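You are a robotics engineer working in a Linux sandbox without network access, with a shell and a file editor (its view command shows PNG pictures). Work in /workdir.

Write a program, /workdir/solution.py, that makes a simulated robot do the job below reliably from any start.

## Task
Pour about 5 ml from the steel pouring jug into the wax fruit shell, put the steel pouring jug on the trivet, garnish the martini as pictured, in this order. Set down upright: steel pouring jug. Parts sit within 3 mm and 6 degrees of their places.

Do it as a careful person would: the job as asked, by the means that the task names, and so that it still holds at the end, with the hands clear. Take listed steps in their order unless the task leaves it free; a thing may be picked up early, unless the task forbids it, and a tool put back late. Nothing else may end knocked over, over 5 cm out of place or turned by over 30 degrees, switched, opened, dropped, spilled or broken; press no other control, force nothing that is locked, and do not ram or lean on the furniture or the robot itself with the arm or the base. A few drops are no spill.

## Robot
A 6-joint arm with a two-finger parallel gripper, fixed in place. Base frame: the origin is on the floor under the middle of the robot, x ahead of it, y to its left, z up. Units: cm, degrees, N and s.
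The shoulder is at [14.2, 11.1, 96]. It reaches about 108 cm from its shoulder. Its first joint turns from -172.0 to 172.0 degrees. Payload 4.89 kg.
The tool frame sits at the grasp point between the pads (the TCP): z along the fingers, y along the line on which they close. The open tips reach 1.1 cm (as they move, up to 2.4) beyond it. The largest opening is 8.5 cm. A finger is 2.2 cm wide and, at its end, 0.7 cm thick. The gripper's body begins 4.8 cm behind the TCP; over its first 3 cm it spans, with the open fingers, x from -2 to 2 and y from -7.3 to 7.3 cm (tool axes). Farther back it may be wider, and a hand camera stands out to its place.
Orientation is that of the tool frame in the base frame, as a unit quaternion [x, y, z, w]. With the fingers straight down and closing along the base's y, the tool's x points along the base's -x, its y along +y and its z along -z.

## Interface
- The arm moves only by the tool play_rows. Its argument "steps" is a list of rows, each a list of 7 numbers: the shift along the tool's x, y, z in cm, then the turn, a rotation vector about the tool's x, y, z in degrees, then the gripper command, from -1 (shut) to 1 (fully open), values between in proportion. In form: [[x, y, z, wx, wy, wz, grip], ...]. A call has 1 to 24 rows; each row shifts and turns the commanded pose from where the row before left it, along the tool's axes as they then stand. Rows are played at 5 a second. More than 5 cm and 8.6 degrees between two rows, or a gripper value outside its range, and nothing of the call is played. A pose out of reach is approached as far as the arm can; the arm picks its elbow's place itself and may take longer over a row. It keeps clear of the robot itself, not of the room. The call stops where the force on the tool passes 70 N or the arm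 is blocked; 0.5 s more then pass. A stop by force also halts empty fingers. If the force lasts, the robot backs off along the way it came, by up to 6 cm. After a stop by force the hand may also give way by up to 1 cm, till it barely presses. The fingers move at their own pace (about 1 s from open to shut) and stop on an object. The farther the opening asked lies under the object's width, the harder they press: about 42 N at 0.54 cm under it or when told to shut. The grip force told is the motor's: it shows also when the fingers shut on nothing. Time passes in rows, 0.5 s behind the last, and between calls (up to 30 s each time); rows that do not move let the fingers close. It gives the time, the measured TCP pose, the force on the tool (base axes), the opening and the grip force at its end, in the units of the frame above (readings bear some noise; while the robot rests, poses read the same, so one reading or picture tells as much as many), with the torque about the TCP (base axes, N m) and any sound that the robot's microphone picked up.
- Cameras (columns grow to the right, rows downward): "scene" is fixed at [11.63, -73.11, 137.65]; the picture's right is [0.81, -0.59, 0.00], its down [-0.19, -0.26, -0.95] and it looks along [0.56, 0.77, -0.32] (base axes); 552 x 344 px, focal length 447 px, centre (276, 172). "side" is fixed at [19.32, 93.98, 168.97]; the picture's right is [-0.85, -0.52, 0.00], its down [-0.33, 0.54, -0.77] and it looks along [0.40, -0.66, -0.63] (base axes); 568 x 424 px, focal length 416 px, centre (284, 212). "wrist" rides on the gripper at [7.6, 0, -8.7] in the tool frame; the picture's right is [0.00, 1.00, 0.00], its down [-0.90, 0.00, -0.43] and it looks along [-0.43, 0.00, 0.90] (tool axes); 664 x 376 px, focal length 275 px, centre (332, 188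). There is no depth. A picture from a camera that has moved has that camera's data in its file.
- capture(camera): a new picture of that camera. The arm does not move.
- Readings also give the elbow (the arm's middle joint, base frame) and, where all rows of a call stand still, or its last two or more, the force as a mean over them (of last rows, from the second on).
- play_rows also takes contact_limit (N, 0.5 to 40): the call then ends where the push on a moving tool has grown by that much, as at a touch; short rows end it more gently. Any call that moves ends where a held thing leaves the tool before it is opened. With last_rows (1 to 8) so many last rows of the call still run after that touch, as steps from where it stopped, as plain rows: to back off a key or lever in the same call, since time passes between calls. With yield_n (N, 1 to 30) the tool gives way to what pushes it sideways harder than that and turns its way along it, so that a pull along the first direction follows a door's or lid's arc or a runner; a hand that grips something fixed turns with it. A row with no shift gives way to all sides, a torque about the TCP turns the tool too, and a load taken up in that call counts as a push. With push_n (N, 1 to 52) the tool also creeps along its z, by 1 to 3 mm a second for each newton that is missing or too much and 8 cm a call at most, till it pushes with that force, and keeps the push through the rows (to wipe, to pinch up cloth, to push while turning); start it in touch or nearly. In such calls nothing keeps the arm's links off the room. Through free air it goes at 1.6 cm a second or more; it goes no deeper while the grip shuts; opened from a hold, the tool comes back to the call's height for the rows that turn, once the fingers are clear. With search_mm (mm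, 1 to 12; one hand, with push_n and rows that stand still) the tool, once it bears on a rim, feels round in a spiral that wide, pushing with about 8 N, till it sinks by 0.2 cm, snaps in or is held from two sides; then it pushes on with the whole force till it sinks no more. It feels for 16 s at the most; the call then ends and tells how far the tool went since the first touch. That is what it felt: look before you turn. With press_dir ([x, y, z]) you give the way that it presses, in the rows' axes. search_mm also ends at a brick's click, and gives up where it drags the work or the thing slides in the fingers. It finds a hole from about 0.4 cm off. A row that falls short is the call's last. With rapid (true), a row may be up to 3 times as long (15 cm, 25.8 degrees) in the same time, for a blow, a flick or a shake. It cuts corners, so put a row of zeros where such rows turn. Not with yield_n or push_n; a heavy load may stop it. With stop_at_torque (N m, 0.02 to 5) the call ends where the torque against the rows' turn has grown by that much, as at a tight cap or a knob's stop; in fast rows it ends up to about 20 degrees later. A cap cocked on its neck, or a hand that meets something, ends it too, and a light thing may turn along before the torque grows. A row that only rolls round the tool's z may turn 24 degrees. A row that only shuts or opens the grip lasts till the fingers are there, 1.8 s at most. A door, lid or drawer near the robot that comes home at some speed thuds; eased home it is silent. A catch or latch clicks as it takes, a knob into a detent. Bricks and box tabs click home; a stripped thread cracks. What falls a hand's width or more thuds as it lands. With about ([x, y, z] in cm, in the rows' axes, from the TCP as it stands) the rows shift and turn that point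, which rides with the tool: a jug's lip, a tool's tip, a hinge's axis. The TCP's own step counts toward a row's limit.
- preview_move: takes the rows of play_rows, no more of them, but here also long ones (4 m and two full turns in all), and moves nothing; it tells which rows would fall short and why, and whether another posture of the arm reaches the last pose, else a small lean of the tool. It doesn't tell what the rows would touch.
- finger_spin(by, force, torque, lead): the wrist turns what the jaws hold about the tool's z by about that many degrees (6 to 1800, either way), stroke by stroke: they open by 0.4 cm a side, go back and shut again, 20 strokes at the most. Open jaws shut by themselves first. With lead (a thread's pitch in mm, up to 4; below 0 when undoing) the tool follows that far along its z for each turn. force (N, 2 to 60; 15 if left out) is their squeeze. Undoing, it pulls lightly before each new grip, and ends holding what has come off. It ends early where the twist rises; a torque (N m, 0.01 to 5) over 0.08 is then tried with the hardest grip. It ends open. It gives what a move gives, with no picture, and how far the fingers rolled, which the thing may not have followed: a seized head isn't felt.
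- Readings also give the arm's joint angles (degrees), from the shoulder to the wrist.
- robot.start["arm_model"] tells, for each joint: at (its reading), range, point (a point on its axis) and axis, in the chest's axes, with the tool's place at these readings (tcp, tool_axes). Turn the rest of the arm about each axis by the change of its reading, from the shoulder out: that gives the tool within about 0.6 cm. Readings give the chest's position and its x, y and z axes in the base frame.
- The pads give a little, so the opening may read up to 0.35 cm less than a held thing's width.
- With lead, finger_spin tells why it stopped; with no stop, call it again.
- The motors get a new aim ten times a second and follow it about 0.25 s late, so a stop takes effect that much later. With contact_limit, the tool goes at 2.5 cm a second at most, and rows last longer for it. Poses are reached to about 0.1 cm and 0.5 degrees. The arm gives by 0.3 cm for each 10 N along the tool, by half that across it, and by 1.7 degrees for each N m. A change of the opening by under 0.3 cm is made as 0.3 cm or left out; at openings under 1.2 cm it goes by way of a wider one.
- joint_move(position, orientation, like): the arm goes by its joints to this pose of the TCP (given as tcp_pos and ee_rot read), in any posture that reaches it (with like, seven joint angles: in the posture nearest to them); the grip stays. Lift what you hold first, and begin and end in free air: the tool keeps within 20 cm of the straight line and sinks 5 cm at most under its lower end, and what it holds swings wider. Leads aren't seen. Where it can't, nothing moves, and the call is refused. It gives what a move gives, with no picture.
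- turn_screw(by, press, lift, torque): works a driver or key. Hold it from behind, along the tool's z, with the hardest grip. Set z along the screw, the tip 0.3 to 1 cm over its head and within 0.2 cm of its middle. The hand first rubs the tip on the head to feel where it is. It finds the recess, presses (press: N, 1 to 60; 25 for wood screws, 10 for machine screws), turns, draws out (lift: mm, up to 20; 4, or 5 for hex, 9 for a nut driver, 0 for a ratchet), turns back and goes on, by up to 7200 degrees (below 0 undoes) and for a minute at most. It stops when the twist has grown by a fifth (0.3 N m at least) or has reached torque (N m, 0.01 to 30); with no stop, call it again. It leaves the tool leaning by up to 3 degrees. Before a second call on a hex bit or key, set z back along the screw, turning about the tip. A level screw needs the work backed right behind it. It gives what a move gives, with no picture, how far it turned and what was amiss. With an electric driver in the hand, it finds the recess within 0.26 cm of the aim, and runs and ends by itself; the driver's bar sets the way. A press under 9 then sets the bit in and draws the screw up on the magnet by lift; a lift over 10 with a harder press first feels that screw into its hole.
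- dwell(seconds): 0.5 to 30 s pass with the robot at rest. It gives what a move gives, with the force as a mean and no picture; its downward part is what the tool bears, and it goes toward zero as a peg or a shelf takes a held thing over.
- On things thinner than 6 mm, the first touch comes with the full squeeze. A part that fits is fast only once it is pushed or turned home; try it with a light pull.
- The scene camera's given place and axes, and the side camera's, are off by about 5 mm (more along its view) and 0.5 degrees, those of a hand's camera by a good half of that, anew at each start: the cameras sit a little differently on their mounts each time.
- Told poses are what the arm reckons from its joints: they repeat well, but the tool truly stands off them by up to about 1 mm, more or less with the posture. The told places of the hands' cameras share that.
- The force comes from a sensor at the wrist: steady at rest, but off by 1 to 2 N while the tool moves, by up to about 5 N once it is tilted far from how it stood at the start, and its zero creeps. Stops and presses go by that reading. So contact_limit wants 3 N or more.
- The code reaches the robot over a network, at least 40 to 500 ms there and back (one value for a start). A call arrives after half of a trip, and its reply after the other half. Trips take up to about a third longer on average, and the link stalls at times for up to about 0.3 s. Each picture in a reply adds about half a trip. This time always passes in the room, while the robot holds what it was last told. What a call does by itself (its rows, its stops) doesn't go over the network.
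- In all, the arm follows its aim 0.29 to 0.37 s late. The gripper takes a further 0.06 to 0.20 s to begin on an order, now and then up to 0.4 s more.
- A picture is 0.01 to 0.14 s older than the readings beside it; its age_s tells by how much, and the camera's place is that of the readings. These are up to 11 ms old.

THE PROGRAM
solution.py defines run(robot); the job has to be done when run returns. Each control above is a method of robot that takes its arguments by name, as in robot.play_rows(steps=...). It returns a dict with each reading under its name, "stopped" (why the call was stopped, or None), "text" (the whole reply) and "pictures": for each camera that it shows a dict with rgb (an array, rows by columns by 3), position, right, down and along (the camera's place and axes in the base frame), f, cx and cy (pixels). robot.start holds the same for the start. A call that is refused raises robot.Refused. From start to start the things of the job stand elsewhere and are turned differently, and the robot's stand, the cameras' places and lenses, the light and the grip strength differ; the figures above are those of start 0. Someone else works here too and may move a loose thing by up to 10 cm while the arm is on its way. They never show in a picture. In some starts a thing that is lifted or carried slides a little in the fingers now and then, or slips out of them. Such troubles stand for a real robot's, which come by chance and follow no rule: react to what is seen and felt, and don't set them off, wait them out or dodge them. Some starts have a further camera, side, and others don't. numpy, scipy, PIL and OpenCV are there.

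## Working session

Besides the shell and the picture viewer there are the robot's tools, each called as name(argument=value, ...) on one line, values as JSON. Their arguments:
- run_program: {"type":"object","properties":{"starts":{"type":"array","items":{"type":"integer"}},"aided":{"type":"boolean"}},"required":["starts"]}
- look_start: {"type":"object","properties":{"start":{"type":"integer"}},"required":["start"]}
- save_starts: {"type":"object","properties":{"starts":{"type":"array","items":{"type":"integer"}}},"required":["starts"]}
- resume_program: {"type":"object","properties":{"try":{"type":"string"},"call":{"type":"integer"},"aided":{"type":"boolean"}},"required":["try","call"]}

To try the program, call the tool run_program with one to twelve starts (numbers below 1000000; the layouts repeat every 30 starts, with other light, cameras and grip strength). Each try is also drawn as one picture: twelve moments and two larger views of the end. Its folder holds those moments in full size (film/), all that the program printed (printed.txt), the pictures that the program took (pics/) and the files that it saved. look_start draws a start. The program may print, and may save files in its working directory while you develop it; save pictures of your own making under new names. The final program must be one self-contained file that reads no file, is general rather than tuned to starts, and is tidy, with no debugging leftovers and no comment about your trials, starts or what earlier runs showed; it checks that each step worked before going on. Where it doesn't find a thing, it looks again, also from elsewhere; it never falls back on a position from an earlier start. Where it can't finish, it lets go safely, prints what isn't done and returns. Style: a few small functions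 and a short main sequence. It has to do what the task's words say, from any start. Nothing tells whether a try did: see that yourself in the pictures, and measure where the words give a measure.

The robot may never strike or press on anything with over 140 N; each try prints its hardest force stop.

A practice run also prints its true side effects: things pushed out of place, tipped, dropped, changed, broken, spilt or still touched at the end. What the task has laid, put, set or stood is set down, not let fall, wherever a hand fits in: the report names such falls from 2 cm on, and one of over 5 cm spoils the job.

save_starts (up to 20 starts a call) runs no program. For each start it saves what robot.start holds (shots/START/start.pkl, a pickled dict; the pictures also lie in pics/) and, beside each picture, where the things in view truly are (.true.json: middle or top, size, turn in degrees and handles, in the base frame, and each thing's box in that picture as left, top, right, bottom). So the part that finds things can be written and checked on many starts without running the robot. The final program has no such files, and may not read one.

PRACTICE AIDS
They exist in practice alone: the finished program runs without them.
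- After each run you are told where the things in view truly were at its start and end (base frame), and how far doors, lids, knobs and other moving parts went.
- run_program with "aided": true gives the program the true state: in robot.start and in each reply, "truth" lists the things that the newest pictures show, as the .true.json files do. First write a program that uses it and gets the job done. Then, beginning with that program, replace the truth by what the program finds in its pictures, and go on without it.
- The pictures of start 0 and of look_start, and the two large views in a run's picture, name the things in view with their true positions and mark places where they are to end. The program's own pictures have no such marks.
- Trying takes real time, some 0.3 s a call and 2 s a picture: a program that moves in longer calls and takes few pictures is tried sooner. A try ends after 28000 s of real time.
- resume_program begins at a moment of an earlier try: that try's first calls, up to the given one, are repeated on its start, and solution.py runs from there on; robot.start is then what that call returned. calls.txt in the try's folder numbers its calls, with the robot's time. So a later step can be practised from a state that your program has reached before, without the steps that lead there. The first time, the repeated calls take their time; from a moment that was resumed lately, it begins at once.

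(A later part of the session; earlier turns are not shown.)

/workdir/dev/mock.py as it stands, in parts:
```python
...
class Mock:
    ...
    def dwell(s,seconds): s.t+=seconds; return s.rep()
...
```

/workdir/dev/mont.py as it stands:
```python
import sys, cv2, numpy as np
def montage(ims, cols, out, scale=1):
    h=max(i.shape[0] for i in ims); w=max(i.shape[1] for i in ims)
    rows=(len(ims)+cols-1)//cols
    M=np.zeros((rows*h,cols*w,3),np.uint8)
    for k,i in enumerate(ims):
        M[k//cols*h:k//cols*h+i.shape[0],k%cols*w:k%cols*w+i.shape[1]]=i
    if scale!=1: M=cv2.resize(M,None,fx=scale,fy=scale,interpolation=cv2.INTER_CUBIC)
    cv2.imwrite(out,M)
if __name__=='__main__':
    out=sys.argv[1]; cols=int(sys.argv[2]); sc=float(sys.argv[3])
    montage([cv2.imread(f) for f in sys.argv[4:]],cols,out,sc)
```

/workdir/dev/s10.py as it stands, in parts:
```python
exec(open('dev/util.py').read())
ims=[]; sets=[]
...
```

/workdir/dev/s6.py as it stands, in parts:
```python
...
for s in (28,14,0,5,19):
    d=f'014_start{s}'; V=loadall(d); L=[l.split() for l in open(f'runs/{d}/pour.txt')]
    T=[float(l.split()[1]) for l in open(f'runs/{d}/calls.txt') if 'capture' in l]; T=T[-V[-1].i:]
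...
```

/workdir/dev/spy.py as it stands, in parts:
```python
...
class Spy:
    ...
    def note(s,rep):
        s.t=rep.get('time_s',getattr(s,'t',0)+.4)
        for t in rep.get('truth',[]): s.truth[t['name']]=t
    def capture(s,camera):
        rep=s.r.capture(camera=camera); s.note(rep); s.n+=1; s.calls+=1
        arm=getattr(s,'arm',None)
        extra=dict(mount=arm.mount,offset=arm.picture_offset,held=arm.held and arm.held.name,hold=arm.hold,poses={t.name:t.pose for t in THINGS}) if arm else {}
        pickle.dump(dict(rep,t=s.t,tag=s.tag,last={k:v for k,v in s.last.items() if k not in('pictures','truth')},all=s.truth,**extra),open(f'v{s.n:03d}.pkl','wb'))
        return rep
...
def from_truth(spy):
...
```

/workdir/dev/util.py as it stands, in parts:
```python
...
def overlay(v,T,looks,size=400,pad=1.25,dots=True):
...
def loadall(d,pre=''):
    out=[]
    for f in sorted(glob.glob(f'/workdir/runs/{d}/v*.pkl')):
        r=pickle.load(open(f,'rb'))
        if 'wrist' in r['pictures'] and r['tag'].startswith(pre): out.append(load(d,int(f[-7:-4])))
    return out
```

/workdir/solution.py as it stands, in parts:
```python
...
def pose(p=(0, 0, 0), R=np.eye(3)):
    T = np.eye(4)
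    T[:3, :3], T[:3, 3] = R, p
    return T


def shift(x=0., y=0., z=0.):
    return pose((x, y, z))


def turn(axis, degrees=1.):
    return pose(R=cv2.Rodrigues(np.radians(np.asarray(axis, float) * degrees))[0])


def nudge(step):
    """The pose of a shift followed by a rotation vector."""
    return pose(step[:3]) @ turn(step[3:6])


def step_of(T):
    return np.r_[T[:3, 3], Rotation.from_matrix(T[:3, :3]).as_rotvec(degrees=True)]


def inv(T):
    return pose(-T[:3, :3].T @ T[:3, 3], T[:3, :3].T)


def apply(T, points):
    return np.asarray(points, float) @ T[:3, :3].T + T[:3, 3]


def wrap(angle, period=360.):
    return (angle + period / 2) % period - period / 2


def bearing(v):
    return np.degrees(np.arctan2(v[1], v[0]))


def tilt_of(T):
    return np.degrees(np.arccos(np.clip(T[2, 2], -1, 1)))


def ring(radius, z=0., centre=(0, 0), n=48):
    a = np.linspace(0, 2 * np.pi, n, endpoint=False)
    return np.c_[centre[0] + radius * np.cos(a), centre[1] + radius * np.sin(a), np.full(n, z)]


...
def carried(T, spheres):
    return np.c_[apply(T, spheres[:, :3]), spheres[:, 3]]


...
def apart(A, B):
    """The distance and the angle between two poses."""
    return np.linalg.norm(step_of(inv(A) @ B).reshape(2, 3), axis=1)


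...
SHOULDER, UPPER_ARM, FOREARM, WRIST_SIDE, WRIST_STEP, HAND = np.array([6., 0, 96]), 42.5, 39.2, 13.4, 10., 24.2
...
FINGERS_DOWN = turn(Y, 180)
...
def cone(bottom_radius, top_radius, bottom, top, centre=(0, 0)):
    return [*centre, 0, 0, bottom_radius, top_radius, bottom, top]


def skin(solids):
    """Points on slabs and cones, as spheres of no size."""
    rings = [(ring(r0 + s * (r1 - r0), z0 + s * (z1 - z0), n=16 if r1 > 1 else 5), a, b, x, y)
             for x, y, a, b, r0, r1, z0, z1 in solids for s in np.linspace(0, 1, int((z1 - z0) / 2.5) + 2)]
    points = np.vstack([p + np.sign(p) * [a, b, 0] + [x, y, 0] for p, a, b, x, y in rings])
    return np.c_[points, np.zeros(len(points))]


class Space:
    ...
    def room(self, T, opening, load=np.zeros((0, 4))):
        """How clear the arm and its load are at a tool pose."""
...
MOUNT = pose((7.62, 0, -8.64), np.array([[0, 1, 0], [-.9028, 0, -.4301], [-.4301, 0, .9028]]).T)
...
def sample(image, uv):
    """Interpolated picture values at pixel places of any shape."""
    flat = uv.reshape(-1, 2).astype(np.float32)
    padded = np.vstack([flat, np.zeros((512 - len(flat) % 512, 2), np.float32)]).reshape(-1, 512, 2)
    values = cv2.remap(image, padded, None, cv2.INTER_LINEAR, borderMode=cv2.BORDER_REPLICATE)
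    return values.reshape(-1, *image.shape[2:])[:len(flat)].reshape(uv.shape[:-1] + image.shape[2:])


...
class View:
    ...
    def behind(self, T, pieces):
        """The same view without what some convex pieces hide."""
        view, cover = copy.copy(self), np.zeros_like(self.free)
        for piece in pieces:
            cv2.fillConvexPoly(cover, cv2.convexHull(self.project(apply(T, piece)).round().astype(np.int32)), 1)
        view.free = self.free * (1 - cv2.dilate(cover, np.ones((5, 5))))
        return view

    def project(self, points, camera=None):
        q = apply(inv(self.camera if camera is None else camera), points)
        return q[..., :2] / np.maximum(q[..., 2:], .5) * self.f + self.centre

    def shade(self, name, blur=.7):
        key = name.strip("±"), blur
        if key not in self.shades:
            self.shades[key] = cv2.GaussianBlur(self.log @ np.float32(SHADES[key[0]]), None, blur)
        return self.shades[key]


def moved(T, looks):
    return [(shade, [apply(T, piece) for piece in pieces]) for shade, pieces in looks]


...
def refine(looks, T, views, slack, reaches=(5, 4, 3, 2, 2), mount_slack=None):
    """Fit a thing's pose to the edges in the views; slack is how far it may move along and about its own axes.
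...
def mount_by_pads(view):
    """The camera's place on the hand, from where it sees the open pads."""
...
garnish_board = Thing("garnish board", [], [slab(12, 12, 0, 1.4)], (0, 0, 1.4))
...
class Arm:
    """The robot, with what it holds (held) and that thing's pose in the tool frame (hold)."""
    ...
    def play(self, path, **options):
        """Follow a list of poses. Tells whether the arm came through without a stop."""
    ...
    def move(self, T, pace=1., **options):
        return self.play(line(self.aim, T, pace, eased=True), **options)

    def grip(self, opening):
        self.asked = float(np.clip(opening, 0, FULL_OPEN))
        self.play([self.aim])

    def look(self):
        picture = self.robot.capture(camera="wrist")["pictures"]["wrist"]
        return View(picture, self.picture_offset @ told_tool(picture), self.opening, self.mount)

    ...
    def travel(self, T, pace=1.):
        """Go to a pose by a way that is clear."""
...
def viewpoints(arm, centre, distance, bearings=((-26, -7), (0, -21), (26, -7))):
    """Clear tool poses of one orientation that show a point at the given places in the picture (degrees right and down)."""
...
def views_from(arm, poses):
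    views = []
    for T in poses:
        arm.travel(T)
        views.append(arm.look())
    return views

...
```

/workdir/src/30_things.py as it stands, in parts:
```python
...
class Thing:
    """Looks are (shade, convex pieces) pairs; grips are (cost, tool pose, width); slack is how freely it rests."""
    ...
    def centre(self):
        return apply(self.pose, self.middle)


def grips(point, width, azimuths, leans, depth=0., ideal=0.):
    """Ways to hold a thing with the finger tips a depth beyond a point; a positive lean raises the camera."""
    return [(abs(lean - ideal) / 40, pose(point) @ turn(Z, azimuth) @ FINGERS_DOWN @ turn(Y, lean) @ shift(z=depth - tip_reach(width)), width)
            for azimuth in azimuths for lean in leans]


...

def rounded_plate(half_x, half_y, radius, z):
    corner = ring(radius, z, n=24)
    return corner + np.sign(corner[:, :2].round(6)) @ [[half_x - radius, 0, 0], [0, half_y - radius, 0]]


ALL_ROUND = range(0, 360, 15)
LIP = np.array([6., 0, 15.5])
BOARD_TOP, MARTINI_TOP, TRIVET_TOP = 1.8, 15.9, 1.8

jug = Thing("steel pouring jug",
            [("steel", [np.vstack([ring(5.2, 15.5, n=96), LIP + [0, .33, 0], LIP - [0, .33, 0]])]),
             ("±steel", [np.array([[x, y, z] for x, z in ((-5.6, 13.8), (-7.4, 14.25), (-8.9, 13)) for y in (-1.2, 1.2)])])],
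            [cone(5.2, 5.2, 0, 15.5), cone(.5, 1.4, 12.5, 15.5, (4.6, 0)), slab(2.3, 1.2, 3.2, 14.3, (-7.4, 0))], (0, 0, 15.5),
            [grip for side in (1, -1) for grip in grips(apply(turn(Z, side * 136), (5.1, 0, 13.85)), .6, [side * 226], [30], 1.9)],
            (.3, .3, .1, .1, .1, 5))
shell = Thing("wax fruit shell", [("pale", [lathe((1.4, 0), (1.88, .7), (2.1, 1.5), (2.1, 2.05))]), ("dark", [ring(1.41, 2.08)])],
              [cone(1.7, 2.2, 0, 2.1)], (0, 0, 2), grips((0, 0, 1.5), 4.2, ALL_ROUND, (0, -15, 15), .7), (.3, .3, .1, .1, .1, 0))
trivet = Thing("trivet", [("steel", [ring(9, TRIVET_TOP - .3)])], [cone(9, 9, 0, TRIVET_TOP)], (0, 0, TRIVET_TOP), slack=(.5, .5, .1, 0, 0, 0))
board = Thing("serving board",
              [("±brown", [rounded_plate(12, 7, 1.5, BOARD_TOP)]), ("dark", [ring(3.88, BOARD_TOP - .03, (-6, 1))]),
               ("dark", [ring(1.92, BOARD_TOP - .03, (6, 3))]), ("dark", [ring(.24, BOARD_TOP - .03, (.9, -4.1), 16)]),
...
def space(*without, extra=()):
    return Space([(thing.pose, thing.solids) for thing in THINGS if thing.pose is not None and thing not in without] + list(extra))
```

```bash
cd /workdir; python - <<'E'
import re
p='src/30_things.py'; s=open(p).read()
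s=s.replace('''def rounded_plate(''','''def uneven_ring(radii, z):
    return ring(np.interp(np.linspace(0, len(radii), 48, endpoint=False), range(len(radii)), radii, period=len(radii)), z)


def rounded_plate(''')
s=s.replace('''BOARD_TOP, MARTINI_TOP, TRIVET_TOP = 1.8, 15.9, 1.8
''','''BOARD_TOP, MARTINI_TOP, TRIVET_TOP = 1.8, 15.9, 1.8
SHELL_WALL = np.array([2.1, 2.04, 2, 2.1, 2.07, 2.22, 2.23, 2.05, 2.15, 2.16, 2.17, 2.11, 2.15, 2.17, 2.17, 2.13])
SHELL_MOUTH = np.array([1.47, 1.47, 1.42, 1.42, 1.47, 1.42, 1.26, 1.5, 1.43, 1.35, 1.34, 1.35, 1.35, 1.41, 1.41, 1.45])
''')
a=s.index('shell = Thing('); b=s.index('trivet = Thing(')
s=s[:a]+'''shell = Thing("wax fruit shell",
              [("pale", [np.vstack([uneven_ring(SHELL_WALL * share, z) for share, z in ((.75, .2), (.91, .8), (1, 1.5), (1, 1.98))])]),
               ("dark", [uneven_ring(SHELL_MOUTH, 2.07)])],
              [cone(1.7, 2.2, 0, 2.1)], (0, 0, 2), grips((0, 0, 1.5), 4.2, ALL_ROUND, (0, -15, 15), .7), (.3, .3, .1, .1, .1, 8))
'''+s[b:]
s=s.replace("grips(apply(turn(Z, side * 136), (5.1, 0, 13.85)), .6, [side * 226], [30], 1.9)","grips(apply(turn(Z, side * 133), (5.1, 0, 13.8)), .6, [side * 223], [30], 1.9)")
open(p,'w').write(s)
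E
cat > dev/e7.py <<'E'
PADS = shift(z=.5)
def fit_hold(arm, view, looks, slack, reaches=(7, 5, 3, 2, 2)):
    T, support = refine(moved(inv(PADS) @ arm.hold, looks), view.tool @ PADS, [view], slack, reaches)
    arm.hold = inv(view.tool) @ T @ inv(PADS) @ arm.hold
    return support
LEVELS = np.arange(.35, 2.05, .02)
RADII = np.interp(LEVELS, (.35, .6, .9, 1.1, 1.5, 1.8, 2.05), (.4, .8, 1.08, 1.18, 1.3, 1.36, 1.41))
VOLUMES = np.cumsum(np.pi * RADII ** 2 * .02)
def wall_colours(view,S):
    wall = np.array([ring(r, z) for r, z in zip(RADII, LEVELS)])
    eye = apply(inv(S), view.camera[:3, 3])
    mouth = wall + (eye - wall) * ((2.1 - wall[..., 2:]) / (eye[2] - wall[..., 2:]))
    uv = view.project(apply(S, wall))
    shown = (np.linalg.norm(mouth[..., :2], axis=-1) < 1.25) & (sample(view.free, uv) > .9)
    return np.where(shown, sample(view.shade("yellow", 1.2), uv), np.nan)
def wax_in_shell(view, S, empty):
    rise = wall_colours(view,S) - np.nanmedian(empty)
    votes = np.nansum(np.tanh((rise - .12) / .06), axis=1)
    gain = np.cumsum(votes)
    return VOLUMES[gain.argmax()] if gain.max() > 10 else 0.
def run(robot):
    spy=Spy(robot); arm=Arm(spy); spy.arm=arm
    if len(spy.truth)<11: spy.capture('scene')
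    from_truth(spy); arm.mount=mount_by_pads(arm.look()); target=TARGET.get(spy.truth[jug.name]['centre'][0],4.6)
    spy.tag='shell'; V=views_from(arm,viewpoints(arm,shell.centre(),15)); shell.pose,s=refine(shell.looks,shell.pose,V,shell.slack)
    free=space(jug); opts=[]
    def at(yaw,side,th,above=0):
        z=max(3.1,.8+15.5*np.cos(np.radians(th))-.45*np.sin(np.radians(th)))+above
        return pose(shell.pose[:3,3])@turn(Z,yaw)@shift(-.25+(above>0)*min(4,.7*(z-3.1)),side*.75,z)@turn(Y,th)@turn(Z,side*18)@pose(-LIP)
    for (_,G,w),s in zip(jug.grips,(1,-1)):
        load=carried(inv(G),skin(jug.solids)); r=min(free.room(jug.pose@G@shift(z=-b),2.4) for b in (0,7))
        for y in range(0,360,15):
            if min(r,*(free.room(at(y,s,*a)@G,.6,load) for a in ((0,2.5),(35,2.5),(68,2.5),(76,),(86,))))>.3:
                opts.append((abs(wrap(y-bearing(shell.pose[:,3]-jug.pose[:,3]))),y,G,s))
    _,yaw,G,side=min(opts,key=lambda o:o[0]); print(yaw,side,target)
    arm.grip(2.4); arm.travel(jug.pose@G@shift(z=-7.5)); arm.move(jug.pose@G,.5)
    arm.grip(0); arm.held,arm.hold=jug,inv(arm.tool)@jug.pose
    arm.move(shift(z=3)@arm.aim,.3); spy.tag='up'; fit_hold(arm,arm.look(),[jug.looks[0],('yellow',[ring(4.95,.9)])],[.15,.05,.1,1,1.5,2],(14,10,7,5,3,2,2))
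    def P(*a): return at(yaw,side,*a)@inv(arm.hold)
    def tip(a,b): arm.play([P(a+(b-a)*s,2.5) for s in np.sin(np.linspace(0,np.pi/2,int(abs(b-a)/2.5)+3)[1:])**2])
    def gauge():
        for a,th in ((0,25),(25,45)):
            tip(a,th); arm.note(spy.dwell(seconds=3)); spy.tag='gauge'; arm.look()
        tip(45,68)
    arm.travel(P(0,2.5),.7); gauge()
    spy.tag='above'; v=arm.look(); fit_hold(arm,v,jug.looks[:1],[.03,.02,.03,.3,.3,.3])
    def bare(v): return v.behind(v.tool@arm.hold,jug.looks[0][1])
    def shell_in(v): return refine(shell.looks,shell.pose,[v],[.1,.1,.02,0,0,0])
    arm.move(P(78),.3); arm.note(spy.dwell(seconds=10)); arm.move(P(68,2.5),.3); tip(68,0); gauge()
    th=79.; arm.move(P(th-3),.3); spy.tag='pour'; v=bare(arm.look()); empty=wall_colours(v,shell_in(v)[0]); ml=0
    for k in range(40):
        arm.play([P(th-1.5)]+[P(th)]*5+[P(th-1.5)]+[P(th-3)]*5)
        v=bare(arm.look()); S,s=shell_in(v); before,ml=ml,wax_in_shell(v,S,empty)
        print('%.1f th %.2f tilt %.2f ml %.2f sup %.2f'%(spy.t,th,tilt_of(arm.tool@arm.hold),ml,s),(S-shell.pose)[:3,3],file=open('pour.txt','a'))
        if ml>=target or th>88: break
        th+=.4 if ml==0 else .1*(ml-before)+.2*(ml-before<.4)
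    print('poured %.2f'%ml,th)
    arm.move(P(68,2.5),.3); tip(68,0); gauge()
    # deliberate spill beside the shell
    A=pose(-7*turn(Z,yaw)[:3,0]+[0,0,1.])
    arm.move(A@P(68,2.5),.3); arm.move(A@P(86.5),.3); arm.note(spy.dwell(seconds=12)); spy.tag='spill'; arm.look(); arm.move(A@P(68,2.5),.3); arm.move(P(68,2.5),.3); tip(68,0); gauge(); tip(68,0)
    spy.tag='back'; fit_hold(arm,arm.look(),[jug.looks[0],('yellow',[ring(4.95,.9)])],[.15,.05,.1,1,1.5,2])
    load=arm.load(); opts=[trivet.pose@shift(z=1.8)@turn(Z,y)@inv(arm.hold) for y in range(0,360,15)]
    T=min((T for T in opts if min(free.room(T,2.4),free.room(shift(z=3)@T,2.4,load),free.room(T@shift(z=-7),2.4))>1),key=lambda T:apart(T,arm.aim)[1])
    arm.travel(shift(z=3)@T,.7); arm.move(shift(z=-.5)@T,.2,contact_limit=5); print('down',round(arm.tool[2,3]-T[2,3],2))
    arm.grip(2.4); arm.held=None; jug.pose=arm.tool@arm.hold; arm.move(arm.aim@shift(z=-7))
    spy.tag='full'; views_from(arm,viewpoints(arm,shell.centre(),13,((-36,-7),(0,-26),(36,-7))))
TARGET={62.8:2.,62.1:3.3,66.4:4.6,51.6:4.6,58.2:5.6}
E
cat src/[1-8]*.py dev/spy.py dev/e7.py > solution.py; time python dev/mock.py 28 14 0 5 19 2
```

```text
105 1 2.0
poured 0.00 88.20000000000013
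down -0.5
start 28 t 256 pics 44
90 1 3.3
poured 0.00 88.20000000000013
down -0.5
start 14 t 248 pics 44
90 1 4.6
poured 6.25 83.00000000000006
down -0.5
start 0 t 208 pics 31
105 -1 4.6
poured 0.00 88.20000000000013
down -0.5
start 5 t 260 pics 44
90 1 5.6
poured 0.00 88.20000000000013
down -0.5
start 19 t 248 pics 44
90 1 4.6
poured 0.00 88.20000000000013
down -0.5
start 2 t 253 pics 44
real	0m11.100s
user	0m10.208s
sys	0m0.523s
```

run_program(starts=[28,14,0,5,19], aided=true)

```text
start 28: the program ran to its end; ended at 251 s after 116 calls; force stops 0; side effects: spilled 15 ml or g; something was spilt; picture: runs/015_start28/film.png
truly, at the start (base frame, cm): steel pouring jug middle [62.8, -11.7, 97.8], turned 12.0 degrees; wax fruit shell middle [61.7, 2.6, 91.1], turned -73.0 degrees; trivet top [81.5, -34.5, 91.8], turned -90.0 degrees; serving board middle [58.0, 22.5, 90.9], turned -89.0 degrees; martini candle middle [63.6, 52.2, 99.9], turned 132.0 degrees; shot glass candle middle [63.2, 40.5, 95.6], turned -138.0 degrees; wax cream swirl middle [48.5, 38.3, 92.4], turned -167.0 degrees; name sign middle [51.6, 42.4, 92.4], turned -86.0 degrees; wax jasmine blossom middle [47.1, 61.8, 91.0], turned -144.0 degrees; wax lime slice middle [52.0, 58.0, 92.4], turned -86.0 degrees; striped wax straw middle [68.7, 41.6, 94.2], turned -86.0 degrees
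truly, at the end (base frame, cm): steel pouring jug middle [83.3, -33.8, 99.6], turned -131.0 degrees; wax fruit shell middle [61.7, 2.6, 91.1], turned -73.0 degrees; trivet top [81.5, -34.5, 91.8], turned -90.0 degrees; serving board middle [58.0, 22.5, 90.9], turned -89.0 degrees; martini candle middle [63.6, 52.2, 99.9], turned 132.0 degrees; shot glass candle middle [63.2, 40.5, 95.6], turned -138.0 degrees; wax cream swirl middle [48.5, 38.3, 92.4], turned -167.0 degrees; name sign middle [51.6, 42.4, 92.4], turned -86.0 degrees; wax jasmine blossom middle [47.1, 61.8, 91.0], turned -144.0 degrees; wax lime slice middle [52.0, 58.0, 92.4], turned -86.0 degrees; striped wax straw middle [68.7, 41.6, 94.2], turned -86.0 degrees; waxy teaspoon middle [82.1, -2.5, 90.7], turned -1.0 degrees; martini leaflet middle [88.5, 30.0, 103.3], turned -90.0 degrees; garnish board middle [59.6, 49.5, 90.7], turned -86.0 degrees
truly, parts that move: hot plate dial turns from 0 (shut) to 240 (open) degrees: 0 at the start, 0 to 0 on the way, 0 at the end; garland stem turns from 0 (shut) to 70 (open) degrees: -0.1 at the start, -0.1 to -0.1 on the way, -0.1 at the end
105 1 2.0
poured 2.76 85.16014780282218
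down 0.27

start 14: the program ran to its end; ended at 235 s after 107 calls; force stops 0; side effects: spilled 32 ml or g; something was spilt; picture: runs/015_start14/film.png
truly, at the start (base frame, cm): steel pouring jug middle [62.1, -17.2, 97.8], turned 61.0 degrees; wax fruit shell middle [61.9, -2.6, 91.1], turned -104.0 degrees; trivet top [81.5, -34.5, 91.8], turned -90.0 degrees; serving board middle [60.2, 19.1, 90.9], turned -66.0 degrees; martini candle middle [71.7, 60.1, 99.9], turned -1.0 degrees; shot glass candle middle [64.6, 41.1, 95.6], turned -14.0 degrees; wax cream swirl middle [59.5, 47.8, 92.4], turned -90.0 degrees; name sign middle [52.8, 42.4, 92.4], turned -90.0 degrees; wax jasmine blossom middle [62.3, 62.9, 91.0], turned 18.0 degrees; wax lime slice middle [54.2, 57.9, 92.4], turned -90.0 degrees; striped wax straw middle [69.8, 40.6, 94.2], turned -90.0 degrees
truly, at the end (base frame, cm): steel pouring jug middle [79.7, -35.3, 99.6], turned 31.0 degrees; wax fruit shell middle [61.9, -2.6, 91.1], turned -104.0 degrees; trivet top [81.5, -34.5, 91.8], turned -90.0 degrees; serving board middle [60.2, 19.1, 90.9], turned -66.0 degrees; martini candle middle [71.7, 60.1, 99.9], turned -1.0 degrees; shot glass candle middle [64.6, 41.1, 95.6], turned -14.0 degrees; wax cream swirl middle [59.5, 47.8, 92.4], turned -90.0 degrees; name sign middle [52.8, 42.4, 92.4], turned -90.0 degrees; wax jasmine blossom middle [62.3, 62.9, 91.0], turned 18.0 degrees; wax lime slice middle [54.2, 57.9, 92.4], turned -90.0 degrees; striped wax straw middle [69.8, 40.6, 94.2], turned -90.0 degrees; waxy teaspoon middle [82.1, -2.5, 90.7], turned -1.0 degrees; trivet middle [81.5, -34.5, 90.9], turned -90.0 degrees
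truly, parts that move: hot plate dial turns from 0 (shut) to 240 (open) degrees: 0 at the start, 0 to 0 on the way, 0 at the end
90 1 3.3
poured 3.56 83.47636600277666
down 0.2

start 0: the program ran to its end; ended at 228 s after 108 calls; force stops 0; side effects: spilled 36 ml or g; something was spilt; picture: runs/015_start0/film.png
truly, at the start (base frame, cm): steel pouring jug middle [66.4, -9.8, 97.8], turned -167.0 degrees; wax fruit shell middle [63.3, 5.3, 91.1], turned -75.0 degrees; trivet top [86.5, -29.5, 91.8], turned -90.0 degrees; serving board middle [63.7, 20.5, 90.9], turned -157.0 degrees; martini candle middle [70.6, 62.6, 99.9], turned 78.0 degrees; shot glass candle middle [68.3, 43.2, 95.6], turned -48.0 degrees; wax cream swirl middle [60.7, 47.3, 92.4], turned -26.0 degrees; name sign middle [57.0, 47.1, 92.4], turned -93.0 degrees; wax jasmine blossom middle [51.4, 60.9, 91.0], turned -121.0 degrees; wax lime slice middle [59.2, 62.5, 92.4], turned -93.0 degrees; striped wax straw middle [73.9, 44.3, 94.2], turned -93.0 degrees
truly, at the end (base frame, cm): steel pouring jug middle [84.4, -30.0, 99.6], turned 14.0 degrees; wax fruit shell middle [63.3, 5.3, 91.1], turned -75.0 degrees; trivet top [86.5, -29.5, 91.8], turned -90.0 degrees; serving board middle [63.7, 20.5, 90.9], turned -157.0 degrees; martini candle middle [70.6, 62.6, 99.9], turned 78.0 degrees; shot glass candle middle [68.3, 43.2, 95.6], turned -48.0 degrees; wax cream swirl middle [60.7, 47.3, 92.4], turned -26.0 degrees; name sign middle [57.0, 47.1, 92.4], turned -93.0 degrees; wax jasmine blossom middle [51.4, 60.9, 91.0], turned -121.0 degrees; wax lime slice middle [59.2, 62.5, 92.4], turned -93.0 degrees; striped wax straw middle [73.9, 44.3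, 94.2], turned -93.0 degrees; waxy teaspoon middle [87.1, 2.5, 90.7], turned -1.0 degrees
truly, parts that move: hot plate dial turns from 0 (shut) to 240 (open) degrees: 0 at the start, 0 to 0 on the way, 0 at the end
90 1 4.6
poured 4.74 83.11538611663146
down 0.04

start 5: the program ran to its end; ended at 274 s after 124 calls; force stops 0; side effects: spilled 5 ml or g; something was spilt; picture: runs/015_start5/film.png
truly, at the start (base frame, cm): steel pouring jug middle [51.6, 1.4, 97.8], turned -45.0 degrees; wax fruit shell middle [49.6, 14.8, 91.1], turned -90.0 degrees; trivet top [71.5, -19.5, 91.8], turned -90.0 degrees; serving board middle [52.9, 35.0, 90.9], turned -103.0 degrees; martini candle middle [62.2, 75.2, 99.9], turned -81.0 degrees; shot glass candle middle [47.9, 52.5, 95.6], turned 171.0 degrees; wax cream swirl middle [48.5, 65.9, 92.4], turned 101.0 degrees; name sign middle [42.5, 57.5, 92.4], turned -90.0 degrees; wax jasmine blossom middle [38.7, 68.9, 92.0], turned 41.0 degrees; wax lime slice middle [44.0, 73.0, 92.4], turned -90.0 degrees; striped wax straw middle [59.5, 55.5, 94.2], turned -90.0 degrees
truly, at the end (base frame, cm): steel pouring jug middle [71.9, -21.3, 99.6], turned 88.0 degrees; wax fruit shell middle [49.6, 14.8, 91.1], turned -90.0 degrees; trivet top [71.5, -19.5, 91.8], turned -90.0 degrees; serving board middle [52.9, 35.0, 90.9], turned -103.0 degrees; martini candle middle [62.2, 75.2, 99.9], turned -81.0 degrees; shot glass candle middle [47.9, 52.5, 95.6], turned 171.0 degrees; wax cream swirl middle [48.5, 65.9, 92.4], turned 101.0 degrees; name sign middle [42.5, 57.5, 92.4], turned -90.0 degrees; wax jasmine blossom middle [38.7, 68.9, 92.0], turned 41.0 degrees; wax lime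 slice middle [44.0, 73.0, 92.4], turned -90.0 degrees; waxy teaspoon middle [72.1, 12.5, 90.7], turned -1.0 degrees; martini leaflet middle [77.6, 40.7, 103.3], turned -94.0 degrees
truly, parts that move: hot plate dial turns from 0 (shut) to 240 (open) degrees: 0 at the start, 0 to 0 on the way, 0 at the end
105 -1 4.6
poured 4.74 86.0303396998792
down 0.34

start 19: the program ran to its end; ended at 238 s after 113 calls; force stops 0; side effects: spilled 34 ml or g; something was spilt; picture: runs/015_start19/film.png
truly, at the start (base frame, cm): steel pouring jug middle [58.2, -7.5, 97.8], turned -166.0 degrees; wax fruit shell middle [55.1, 7.9, 91.1], turned -71.0 degrees; trivet top [76.5, -29.5, 91.8], turned -90.0 degrees; serving board middle [52.5, 25.3, 90.9], turned 173.0 degrees; martini candle middle [61.0, 55.3, 99.9], turned -81.0 degrees; shot glass candle middle [54.2, 44.3, 95.6], turned 45.0 degrees; wax cream swirl middle [50.6, 59.9, 92.4], turned 176.0 degrees; name sign middle [45.3, 48.4, 92.4], turned -93.0 degrees; wax jasmine blossom middle [45.7, 57.4, 92.3], turned -93.0 degrees; wax lime slice middle [47.6, 63.8, 92.4], turned -93.0 degrees; striped wax straw middle [62.2, 45.6, 94.2], turned -93.0 degrees
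truly, at the end (base frame, cm): steel pouring jug middle [74.9, -30.9, 99.6], turned 47.0 degrees; wax fruit shell middle [55.1, 7.9, 91.1], turned -71.0 degrees; trivet top [76.5, -29.5, 91.8], turned -90.0 degrees; serving board middle [52.5, 25.3, 90.9], turned 173.0 degrees; martini candle middle [61.0, 55.3, 99.9], turned -81.0 degrees; shot glass candle middle [54.2, 44.3, 95.6], turned 45.0 degrees; wax cream swirl middle [50.6, 59.9, 92.4], turned 176.0 degrees; name sign middle [45.3, 48.4, 92.4], turned -93.0 degrees; wax jasmine blossom middle [45.7, 57.4, 92.3], turned -93.0 degrees; wax lime slice middle [47.6, 63.8, 92.4], turned -93.0 degrees; striped wax straw middle [62.2, 45.6, 94.2], turned -93.0 degrees; waxy teaspoon middle [77.1, 2.5, 90.7], turned -1.0 degrees; trivet middle [76.5, -29.5, 90.9], turned -90.0 degrees
truly, parts that move: hot plate dial turns from 0 (shut) to 240 (open) degrees: 0 at the start, 0 to 0 on the way, 0 at the end
90 1 5.6
poured 6.37 83.33097725274958
down 0.08
```

```bash
cd /workdir; for s in 28 14 0 5 19; do echo $s; tail -n 9 runs/015_start$s/pour.txt; done; cat > dev/s11.py <<'E'
exec(open('dev/s8.py').read().split("if __name__")[0])
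ims=[]
for d in sys.argv[1:]:
    r=np.array([gauge(v,ims) for v in loadall(d,'gauge')]); print(d,r[0::2,0].round(1),r[1::2,0].round(1),'lost',-np.diff(r[0::2,0]).round(1),-np.diff(r[1::2,0]).round(1))
montage(ims[:16],4,'dev/m.png',1)
E
python dev/s11.py 015_start{28,14,0,5,19}
```

```text
28
123.4 th 83.00 tilt 80.15 ml 0.00 sup 0.81 [-0.01  0.04  0.  ]
126.7 th 83.40 tilt 80.57 ml 0.00 sup 0.80 [-0.01  0.02  0.01]
130.0 th 83.80 tilt 80.58 ml 0.00 sup 0.78 [-0.    0.02  0.  ]
133.3 th 84.20 tilt 80.93 ml 0.00 sup 0.82 [0.   0.02 0.  ]
136.6 th 84.60 tilt 81.87 ml 0.09 sup 0.75 [0.01 0.04 0.  ]
139.9 th 84.81 tilt 82.02 ml 0.52 sup 0.79 [0.01 0.06 0.  ]
143.2 th 84.85 tilt 81.99 ml 1.36 sup 0.83 [0.01 0.03 0.  ]
146.5 th 84.94 tilt 81.75 ml 1.60 sup 0.82 [0.01 0.02 0.  ]
149.8 th 85.16 tilt 81.94 ml 2.76 sup 0.84 [0.   0.05 0.  ]
14
107.4 th 81.40 tilt 78.50 ml 0.00 sup 0.86 [-0.05  0.04  0.01]
110.8 th 81.80 tilt 78.83 ml 0.00 sup 0.88 [-0.05  0.04  0.01]
114.1 th 82.20 tilt 79.12 ml 0.00 sup 0.84 [-0.05  0.04  0.  ]
117.5 th 82.60 tilt 79.45 ml 0.00 sup 0.84 [-0.03  0.03  0.  ]
120.9 th 83.00 tilt 79.98 ml 0.02 sup 0.83 [-0.04  0.04  0.  ]
124.2 th 83.20 tilt 80.17 ml 0.74 sup 0.84 [-0.05  0.04  0.  ]
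127.6 th 83.27 tilt 80.40 ml 1.36 sup 0.86 [-0.04  0.02  0.  ]
131.0 th 83.34 tilt 80.36 ml 2.76 sup 0.88 [-0.04  0.02  0.  ]
134.3 th 83.48 tilt 80.40 ml 3.56 sup 0.83 [-0.03  0.02  0.  ]
0
104.2 th 81.40 tilt 78.60 ml 0.00 sup 0.78 [-0.05  0.11 -0.01]
107.4 th 81.80 tilt 78.91 ml 0.00 sup 0.77 [-0.06  0.12 -0.01]
110.7 th 82.20 tilt 78.91 ml 0.11 sup 0.81 [-0.05  0.1  -0.01]
113.9 th 82.41 tilt 79.49 ml 0.26 sup 0.82 [-0.04  0.12 -0.01]
117.1 th 82.63 tilt 79.53 ml 0.93 sup 0.79 [-0.05  0.13 -0.02]
120.4 th 82.69 tilt 79.72 ml 1.44 sup 0.85 [-0.05  0.13 -0.02]
123.6 th 82.74 tilt 79.61 ml 2.76 sup 0.80 [-0.05  0.13 -0.02]
126.8 th 82.88 tilt 79.99 ml 3.15 sup 0.83 [-0.07  0.11 -0.02]
130.0 th 83.12 tilt 80.18 ml 4.74 sup 0.84 [-0.05  0.14 -0.02]
5
146.2 th 84.60 tilt 81.63 ml 0.00 sup 0.78 [0.12 0.01 0.01]
149.7 th 85.00 tilt 82.00 ml 0.00 sup 0.72 [0.08 0.04 0.01]
153.1 th 85.40 tilt 82.39 ml 0.22 sup 0.71 [0.09 0.   0.01]
156.6 th 85.62 tilt 82.46 ml 0.86 sup 0.82 [0.06 0.02 0.01]
160.0 th 85.69 tilt 82.79 ml 1.85 sup 0.76 [0.09 0.02 0.01]
163.4 th 85.79 tilt 82.76 ml 2.86 sup 0.76 [0.08 0.02 0.01]
166.9 th 85.89 tilt 82.98 ml 3.87 sup 0.74 [0.08 0.   0.01]
170.3 th 85.99 tilt 83.07 ml 4.30 sup 0.74 [0.09 0.01 0.02]
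173.7 th 86.03 tilt 82.93 ml 4.74 sup 0.75 [ 0.07 -0.    0.01]
19
116.1 th 82.42 tilt 79.47 ml 0.16 sup 0.81 [-0.07  0.19 -0.01]
119.4 th 82.62 tilt 79.67 ml 0.86 sup 0.83 [-0.08  0.15 -0.01]
122.6 th 82.69 tilt 79.45 ml 1.52 sup 0.84 [-0.05  0.16 -0.01]
125.9 th 82.75 tilt 80.06 ml 2.76 sup 0.86 [-0.07  0.15 -0.01]
129.2 th 82.88 tilt 79.59 ml 3.05 sup 0.88 [-0.05  0.15 -0.01]
132.5 th 83.11 tilt 80.45 ml 3.98 sup 0.82 [-0.07  0.16 -0.01]
135.7 th 83.20 tilt 80.30 ml 4.74 sup 0.82 [-0.05  0.17 -0.01]
139.0 th 83.27 tilt 80.21 ml 5.31 sup 0.81 [-0.04  0.17 -0.  ]
142.2 th 83.33 tilt 80.53 ml 6.37 sup 0.86 [-0.06  0.14 -0.01]
015_start28 [71.5 71.  68.3 48.4] [69.3 69.  66.2 51.8] lost [ 0.5  2.7 19.9] [ 0.4  2.8 14.4]
015_start14 [70.  69.8 66.2 35.4] [68.  67.4 63.7 33.5] lost [ 0.2  3.6 30.8] [ 0.6  3.7 30.2]
015_start0 [70.8 67.3 65.4 31.1] [67.8 67.3 61.4 28.7] lost [ 3.5  1.9 34.3] [ 0.4  6.  32.7]
015_start5 [67.7 73.5 69.2 75. ] [67.2 73.4 62.6 55.7] lost [-5.7  4.2 -5.8] [-6.1 10.7  7. ]
015_start19 [67.3 65.7 58.5 20.1] [63.  63.  56.  31.2] lost [ 1.6  7.2 38.4] [-0.   7.  24.7]
```

View /workdir/dev/m.png

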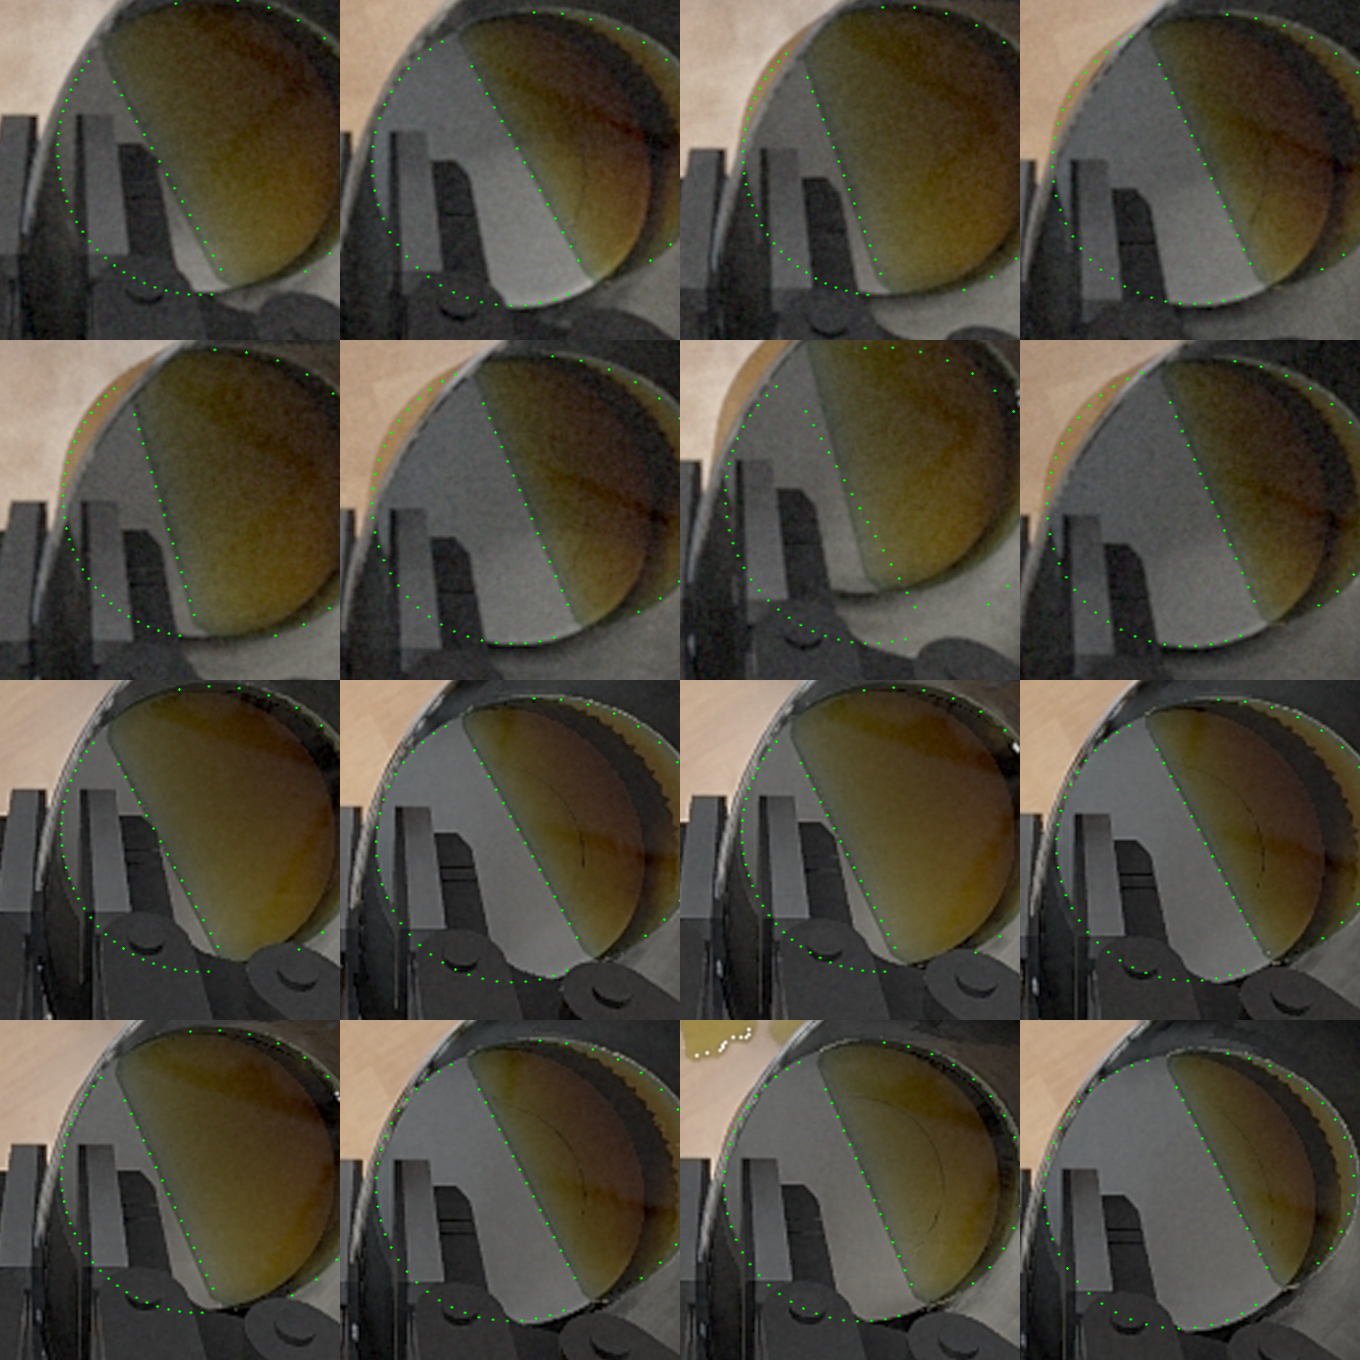

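```bash
cd /workdir; cat > dev/s12.py <<'E'
exec(open('dev/util.py').read())
ims=[]
for d in sys.argv[1:]:
    V=loadall(d,'pour')[-8:]; L=open(f'runs/{d}/pour.txt').read().split('\n')[:-1][-8:]
    for v,l in zip(V,L):
        im=overlay(v,v.r['poses'][shell.name],shell.looks,200,1.1,False); cv2.putText(im,l.split()[6],(3,14),0,.5,(0,0,255),1); ims.append(im)
montage(ims,8,'dev/m2.png',1)
E
python dev/s12.py 015_start{28,14,0,5,19}
```

```text
(no output)
```

View /workdir/dev/m2.png

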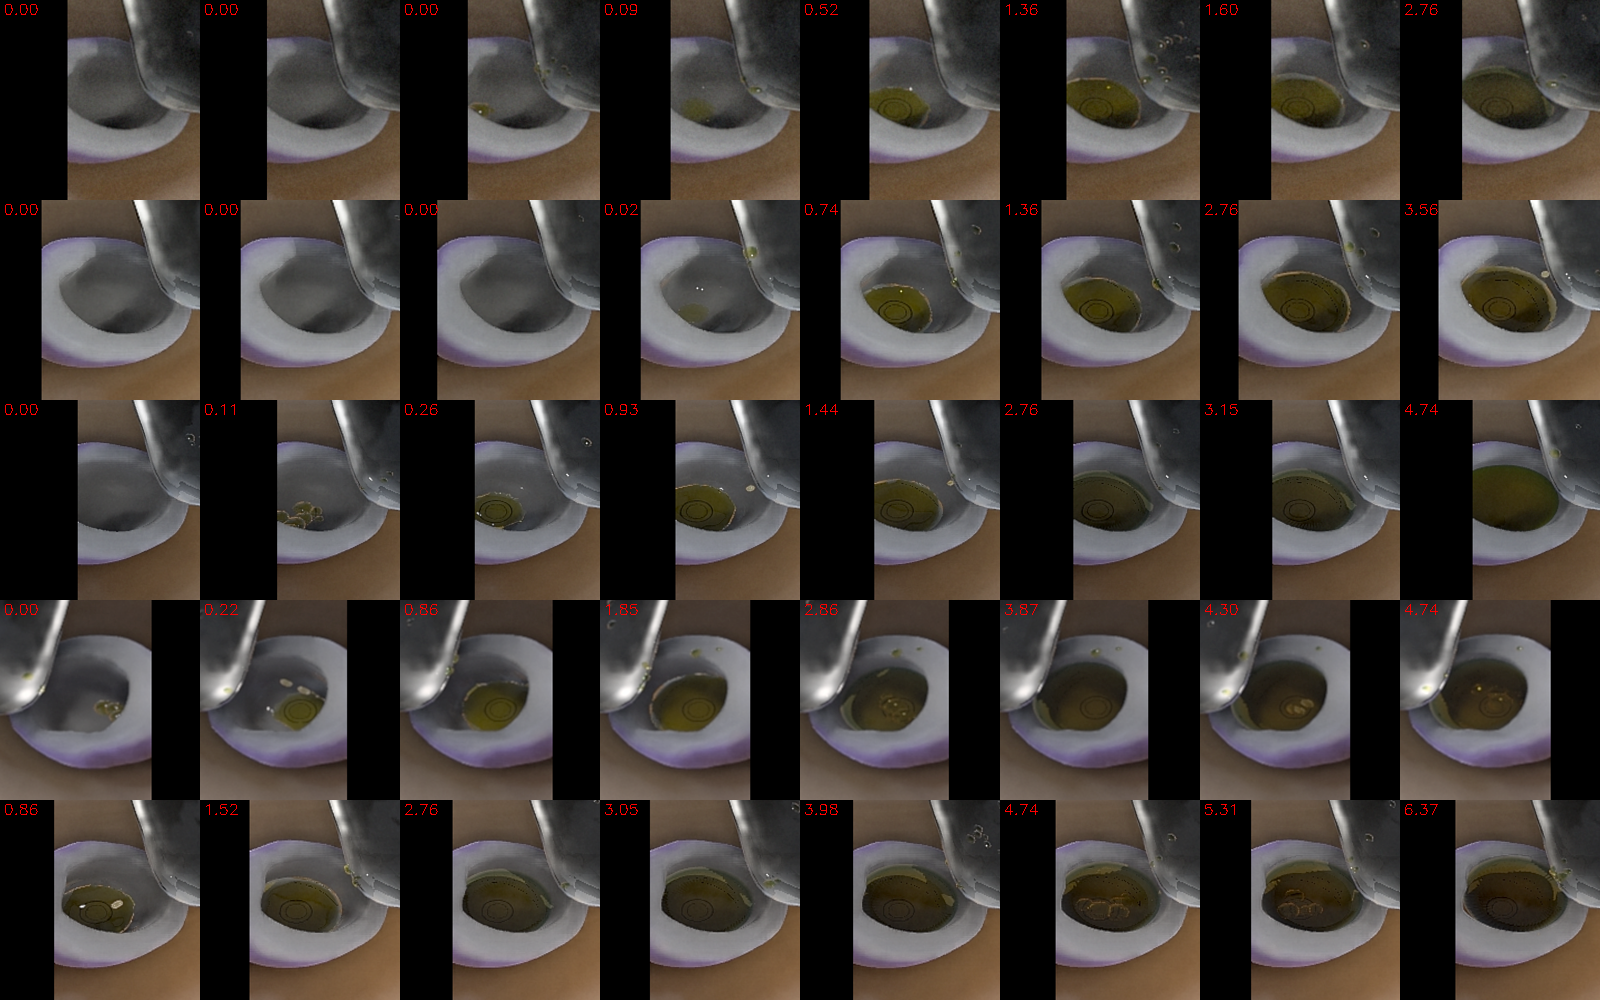

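```bash
cd /workdir; cat > dev/s13.py <<'E'
exec(open('dev/util.py').read())
src=open('dev/e7.py').read(); exec(src[:src.index('def run')])
ims=[]
for d in sys.argv[1:]:
    E=loadall(d,'shell'); V=loadall(d,'full'); S,s=refine(shell.looks,V[0].r['poses'][shell.name],V,shell.slack)
    e=np.vstack([wall_colours(v,S) for v in E])
    print(d,round(s,2),[round(wax_in_shell(v,S,e),2) for v in V])
    ims+=[overlay(v,S,shell.looks,260,1.1,False) for v in V]
montage(ims,6,'dev/m2.png',1)
E
python dev/s13.py 015_start{28,14,0,5,19}; python - <<'E'
import pickle,collections
C=collections.Counter()
for k in range(30):
    s=pickle.load(open(f'/workdir/shots/{k}/start.pkl','rb')); p=s['pictures']['wrist']; C[(p['f'],p['rgb'].shape,tuple(s['pictures']),tuple(round(x) for x in s['chest position']) if 'chest position' in s else 0)]+=1
print(C); print(s.keys())
E
```

```text
015_start28 0.79 [np.float64(2.21), np.float64(2.48), np.float64(2.3)]
015_start14 0.85 [np.float64(3.46), np.float64(4.19), np.float64(3.66)]
015_start0 0.83 [np.float64(3.77), np.float64(4.3), np.float64(3.77)]
015_start5 0.7 [np.float64(4.52), np.float64(5.77), np.float64(5.2)]
015_start19 0.66 [np.float64(6.13), np.float64(5.77), np.float64(6.01)]
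Counter({(275.0, (376, 664, 3), ('scene', 'wrist', 'side'), (0, 0, 96)): 30})
dict_keys(['stopped', 'text', 'time_s', 'tcp_pos', 'ee_rot', 'force', 'torque', 'opening', 'gripper_force', 'joint angles', 'elbow', 'chest position', 'chest axes', 'pictures', 'arm_model'])
```

View /workdir/dev/m2.png

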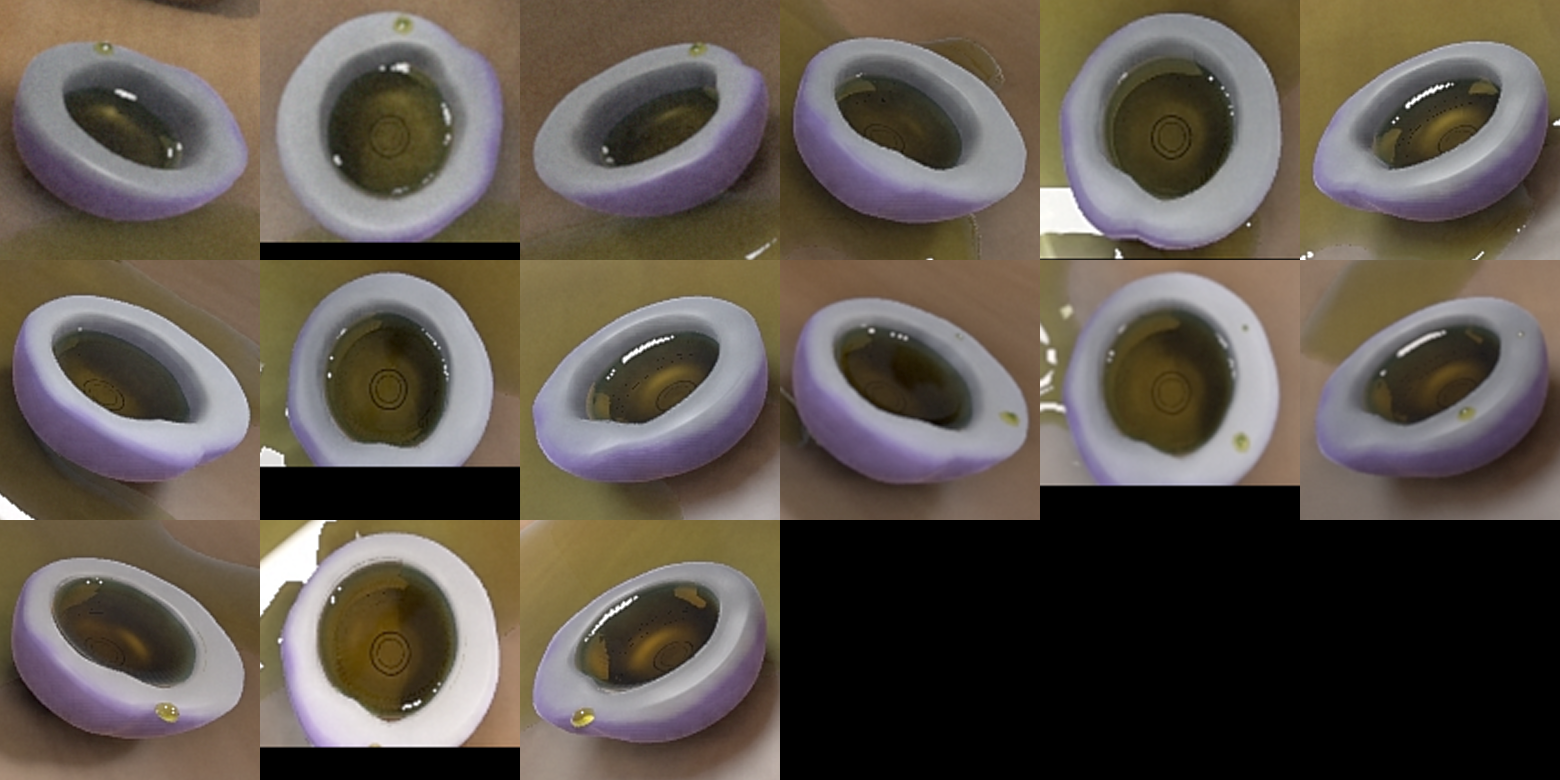

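```bash
cd /workdir; cat > dev/e8.py <<'E'
def overview_poses():
    return [pose(SHOULDER) @ turn(Z, azimuth) @ shift(46, 0, 26) @ FINGERS_DOWN for azimuth in (-25, 0, 25, 50)]
def run(robot):
    spy=Spy(robot); arm=Arm(spy); spy.arm=arm
    spy.tag='survey'; V=[]
    for T in overview_poses():
        arm.move(T); V.append(arm.look())
    M=[step_of(mount_by_pads(v)@inv(MOUNT)) for v in V]; arm.mount=nudge(np.median(M,0))@MOUNT
    if len(spy.truth)<11: spy.capture('side')
    from_truth(spy); C={}
    for th in (martini,shot,swirl,blossom):
        t=spy.truth[th.name]; C[th]=np.array(t['centre'])+[0,0,.6*(th is blossom)]
        if th is martini and t['tilt']<10: C[th]=th.centre()
        if t['tilt']>10: r={martini:10,shot:5}.get(th,2.5); th.pose=shift(*t['centre'][:2],90); th.solids=[cone(r,r,0,r)]
    spy.tag='near'; views_from(arm,viewpoints(arm,garnish_board.centre(),34,((-18,-10),(0,-16),(18,-10))))
    for th,d in ((martini,22),(shot,17),(swirl,15),(blossom,15)):
        spy.tag=th.name
        try: views_from(arm,viewpoints(arm,C[th],d))
        except Trouble as e: print(th.name,e)
    arm.travel(overview_poses()[2])
E
cat src/[1-8]*.py dev/spy.py dev/e8.py > solution.py; time python dev/mock.py $(seq 0 29) 2>&1 | tail -40
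```

```text
start 0 t 36 pics 19
Traceback (most recent call last):
  File "/workdir/dev/mock.py", line 31, in <module>
    G=runpy.run_path('/workdir/solution.py'); m=Mock(int(k),G); G['run'](m); print('start',k,'t',round(m.t),'pics',m.pics)
                                                                ~~~~~~~~^^^
  File "/workdir/solution.py", line 637, in run
    arm.travel(overview_poses()[2])
    ~~~~~~~~~~^^^^^^^^^^^^^^^^^^^^^
  File "/workdir/solution.py", line 524, in travel
    raise Trouble("no clear way for the arm")
<run_path>.Trouble: no clear way for the arm
real	0m2.918s
user	0m2.667s
sys	0m0.195s
```

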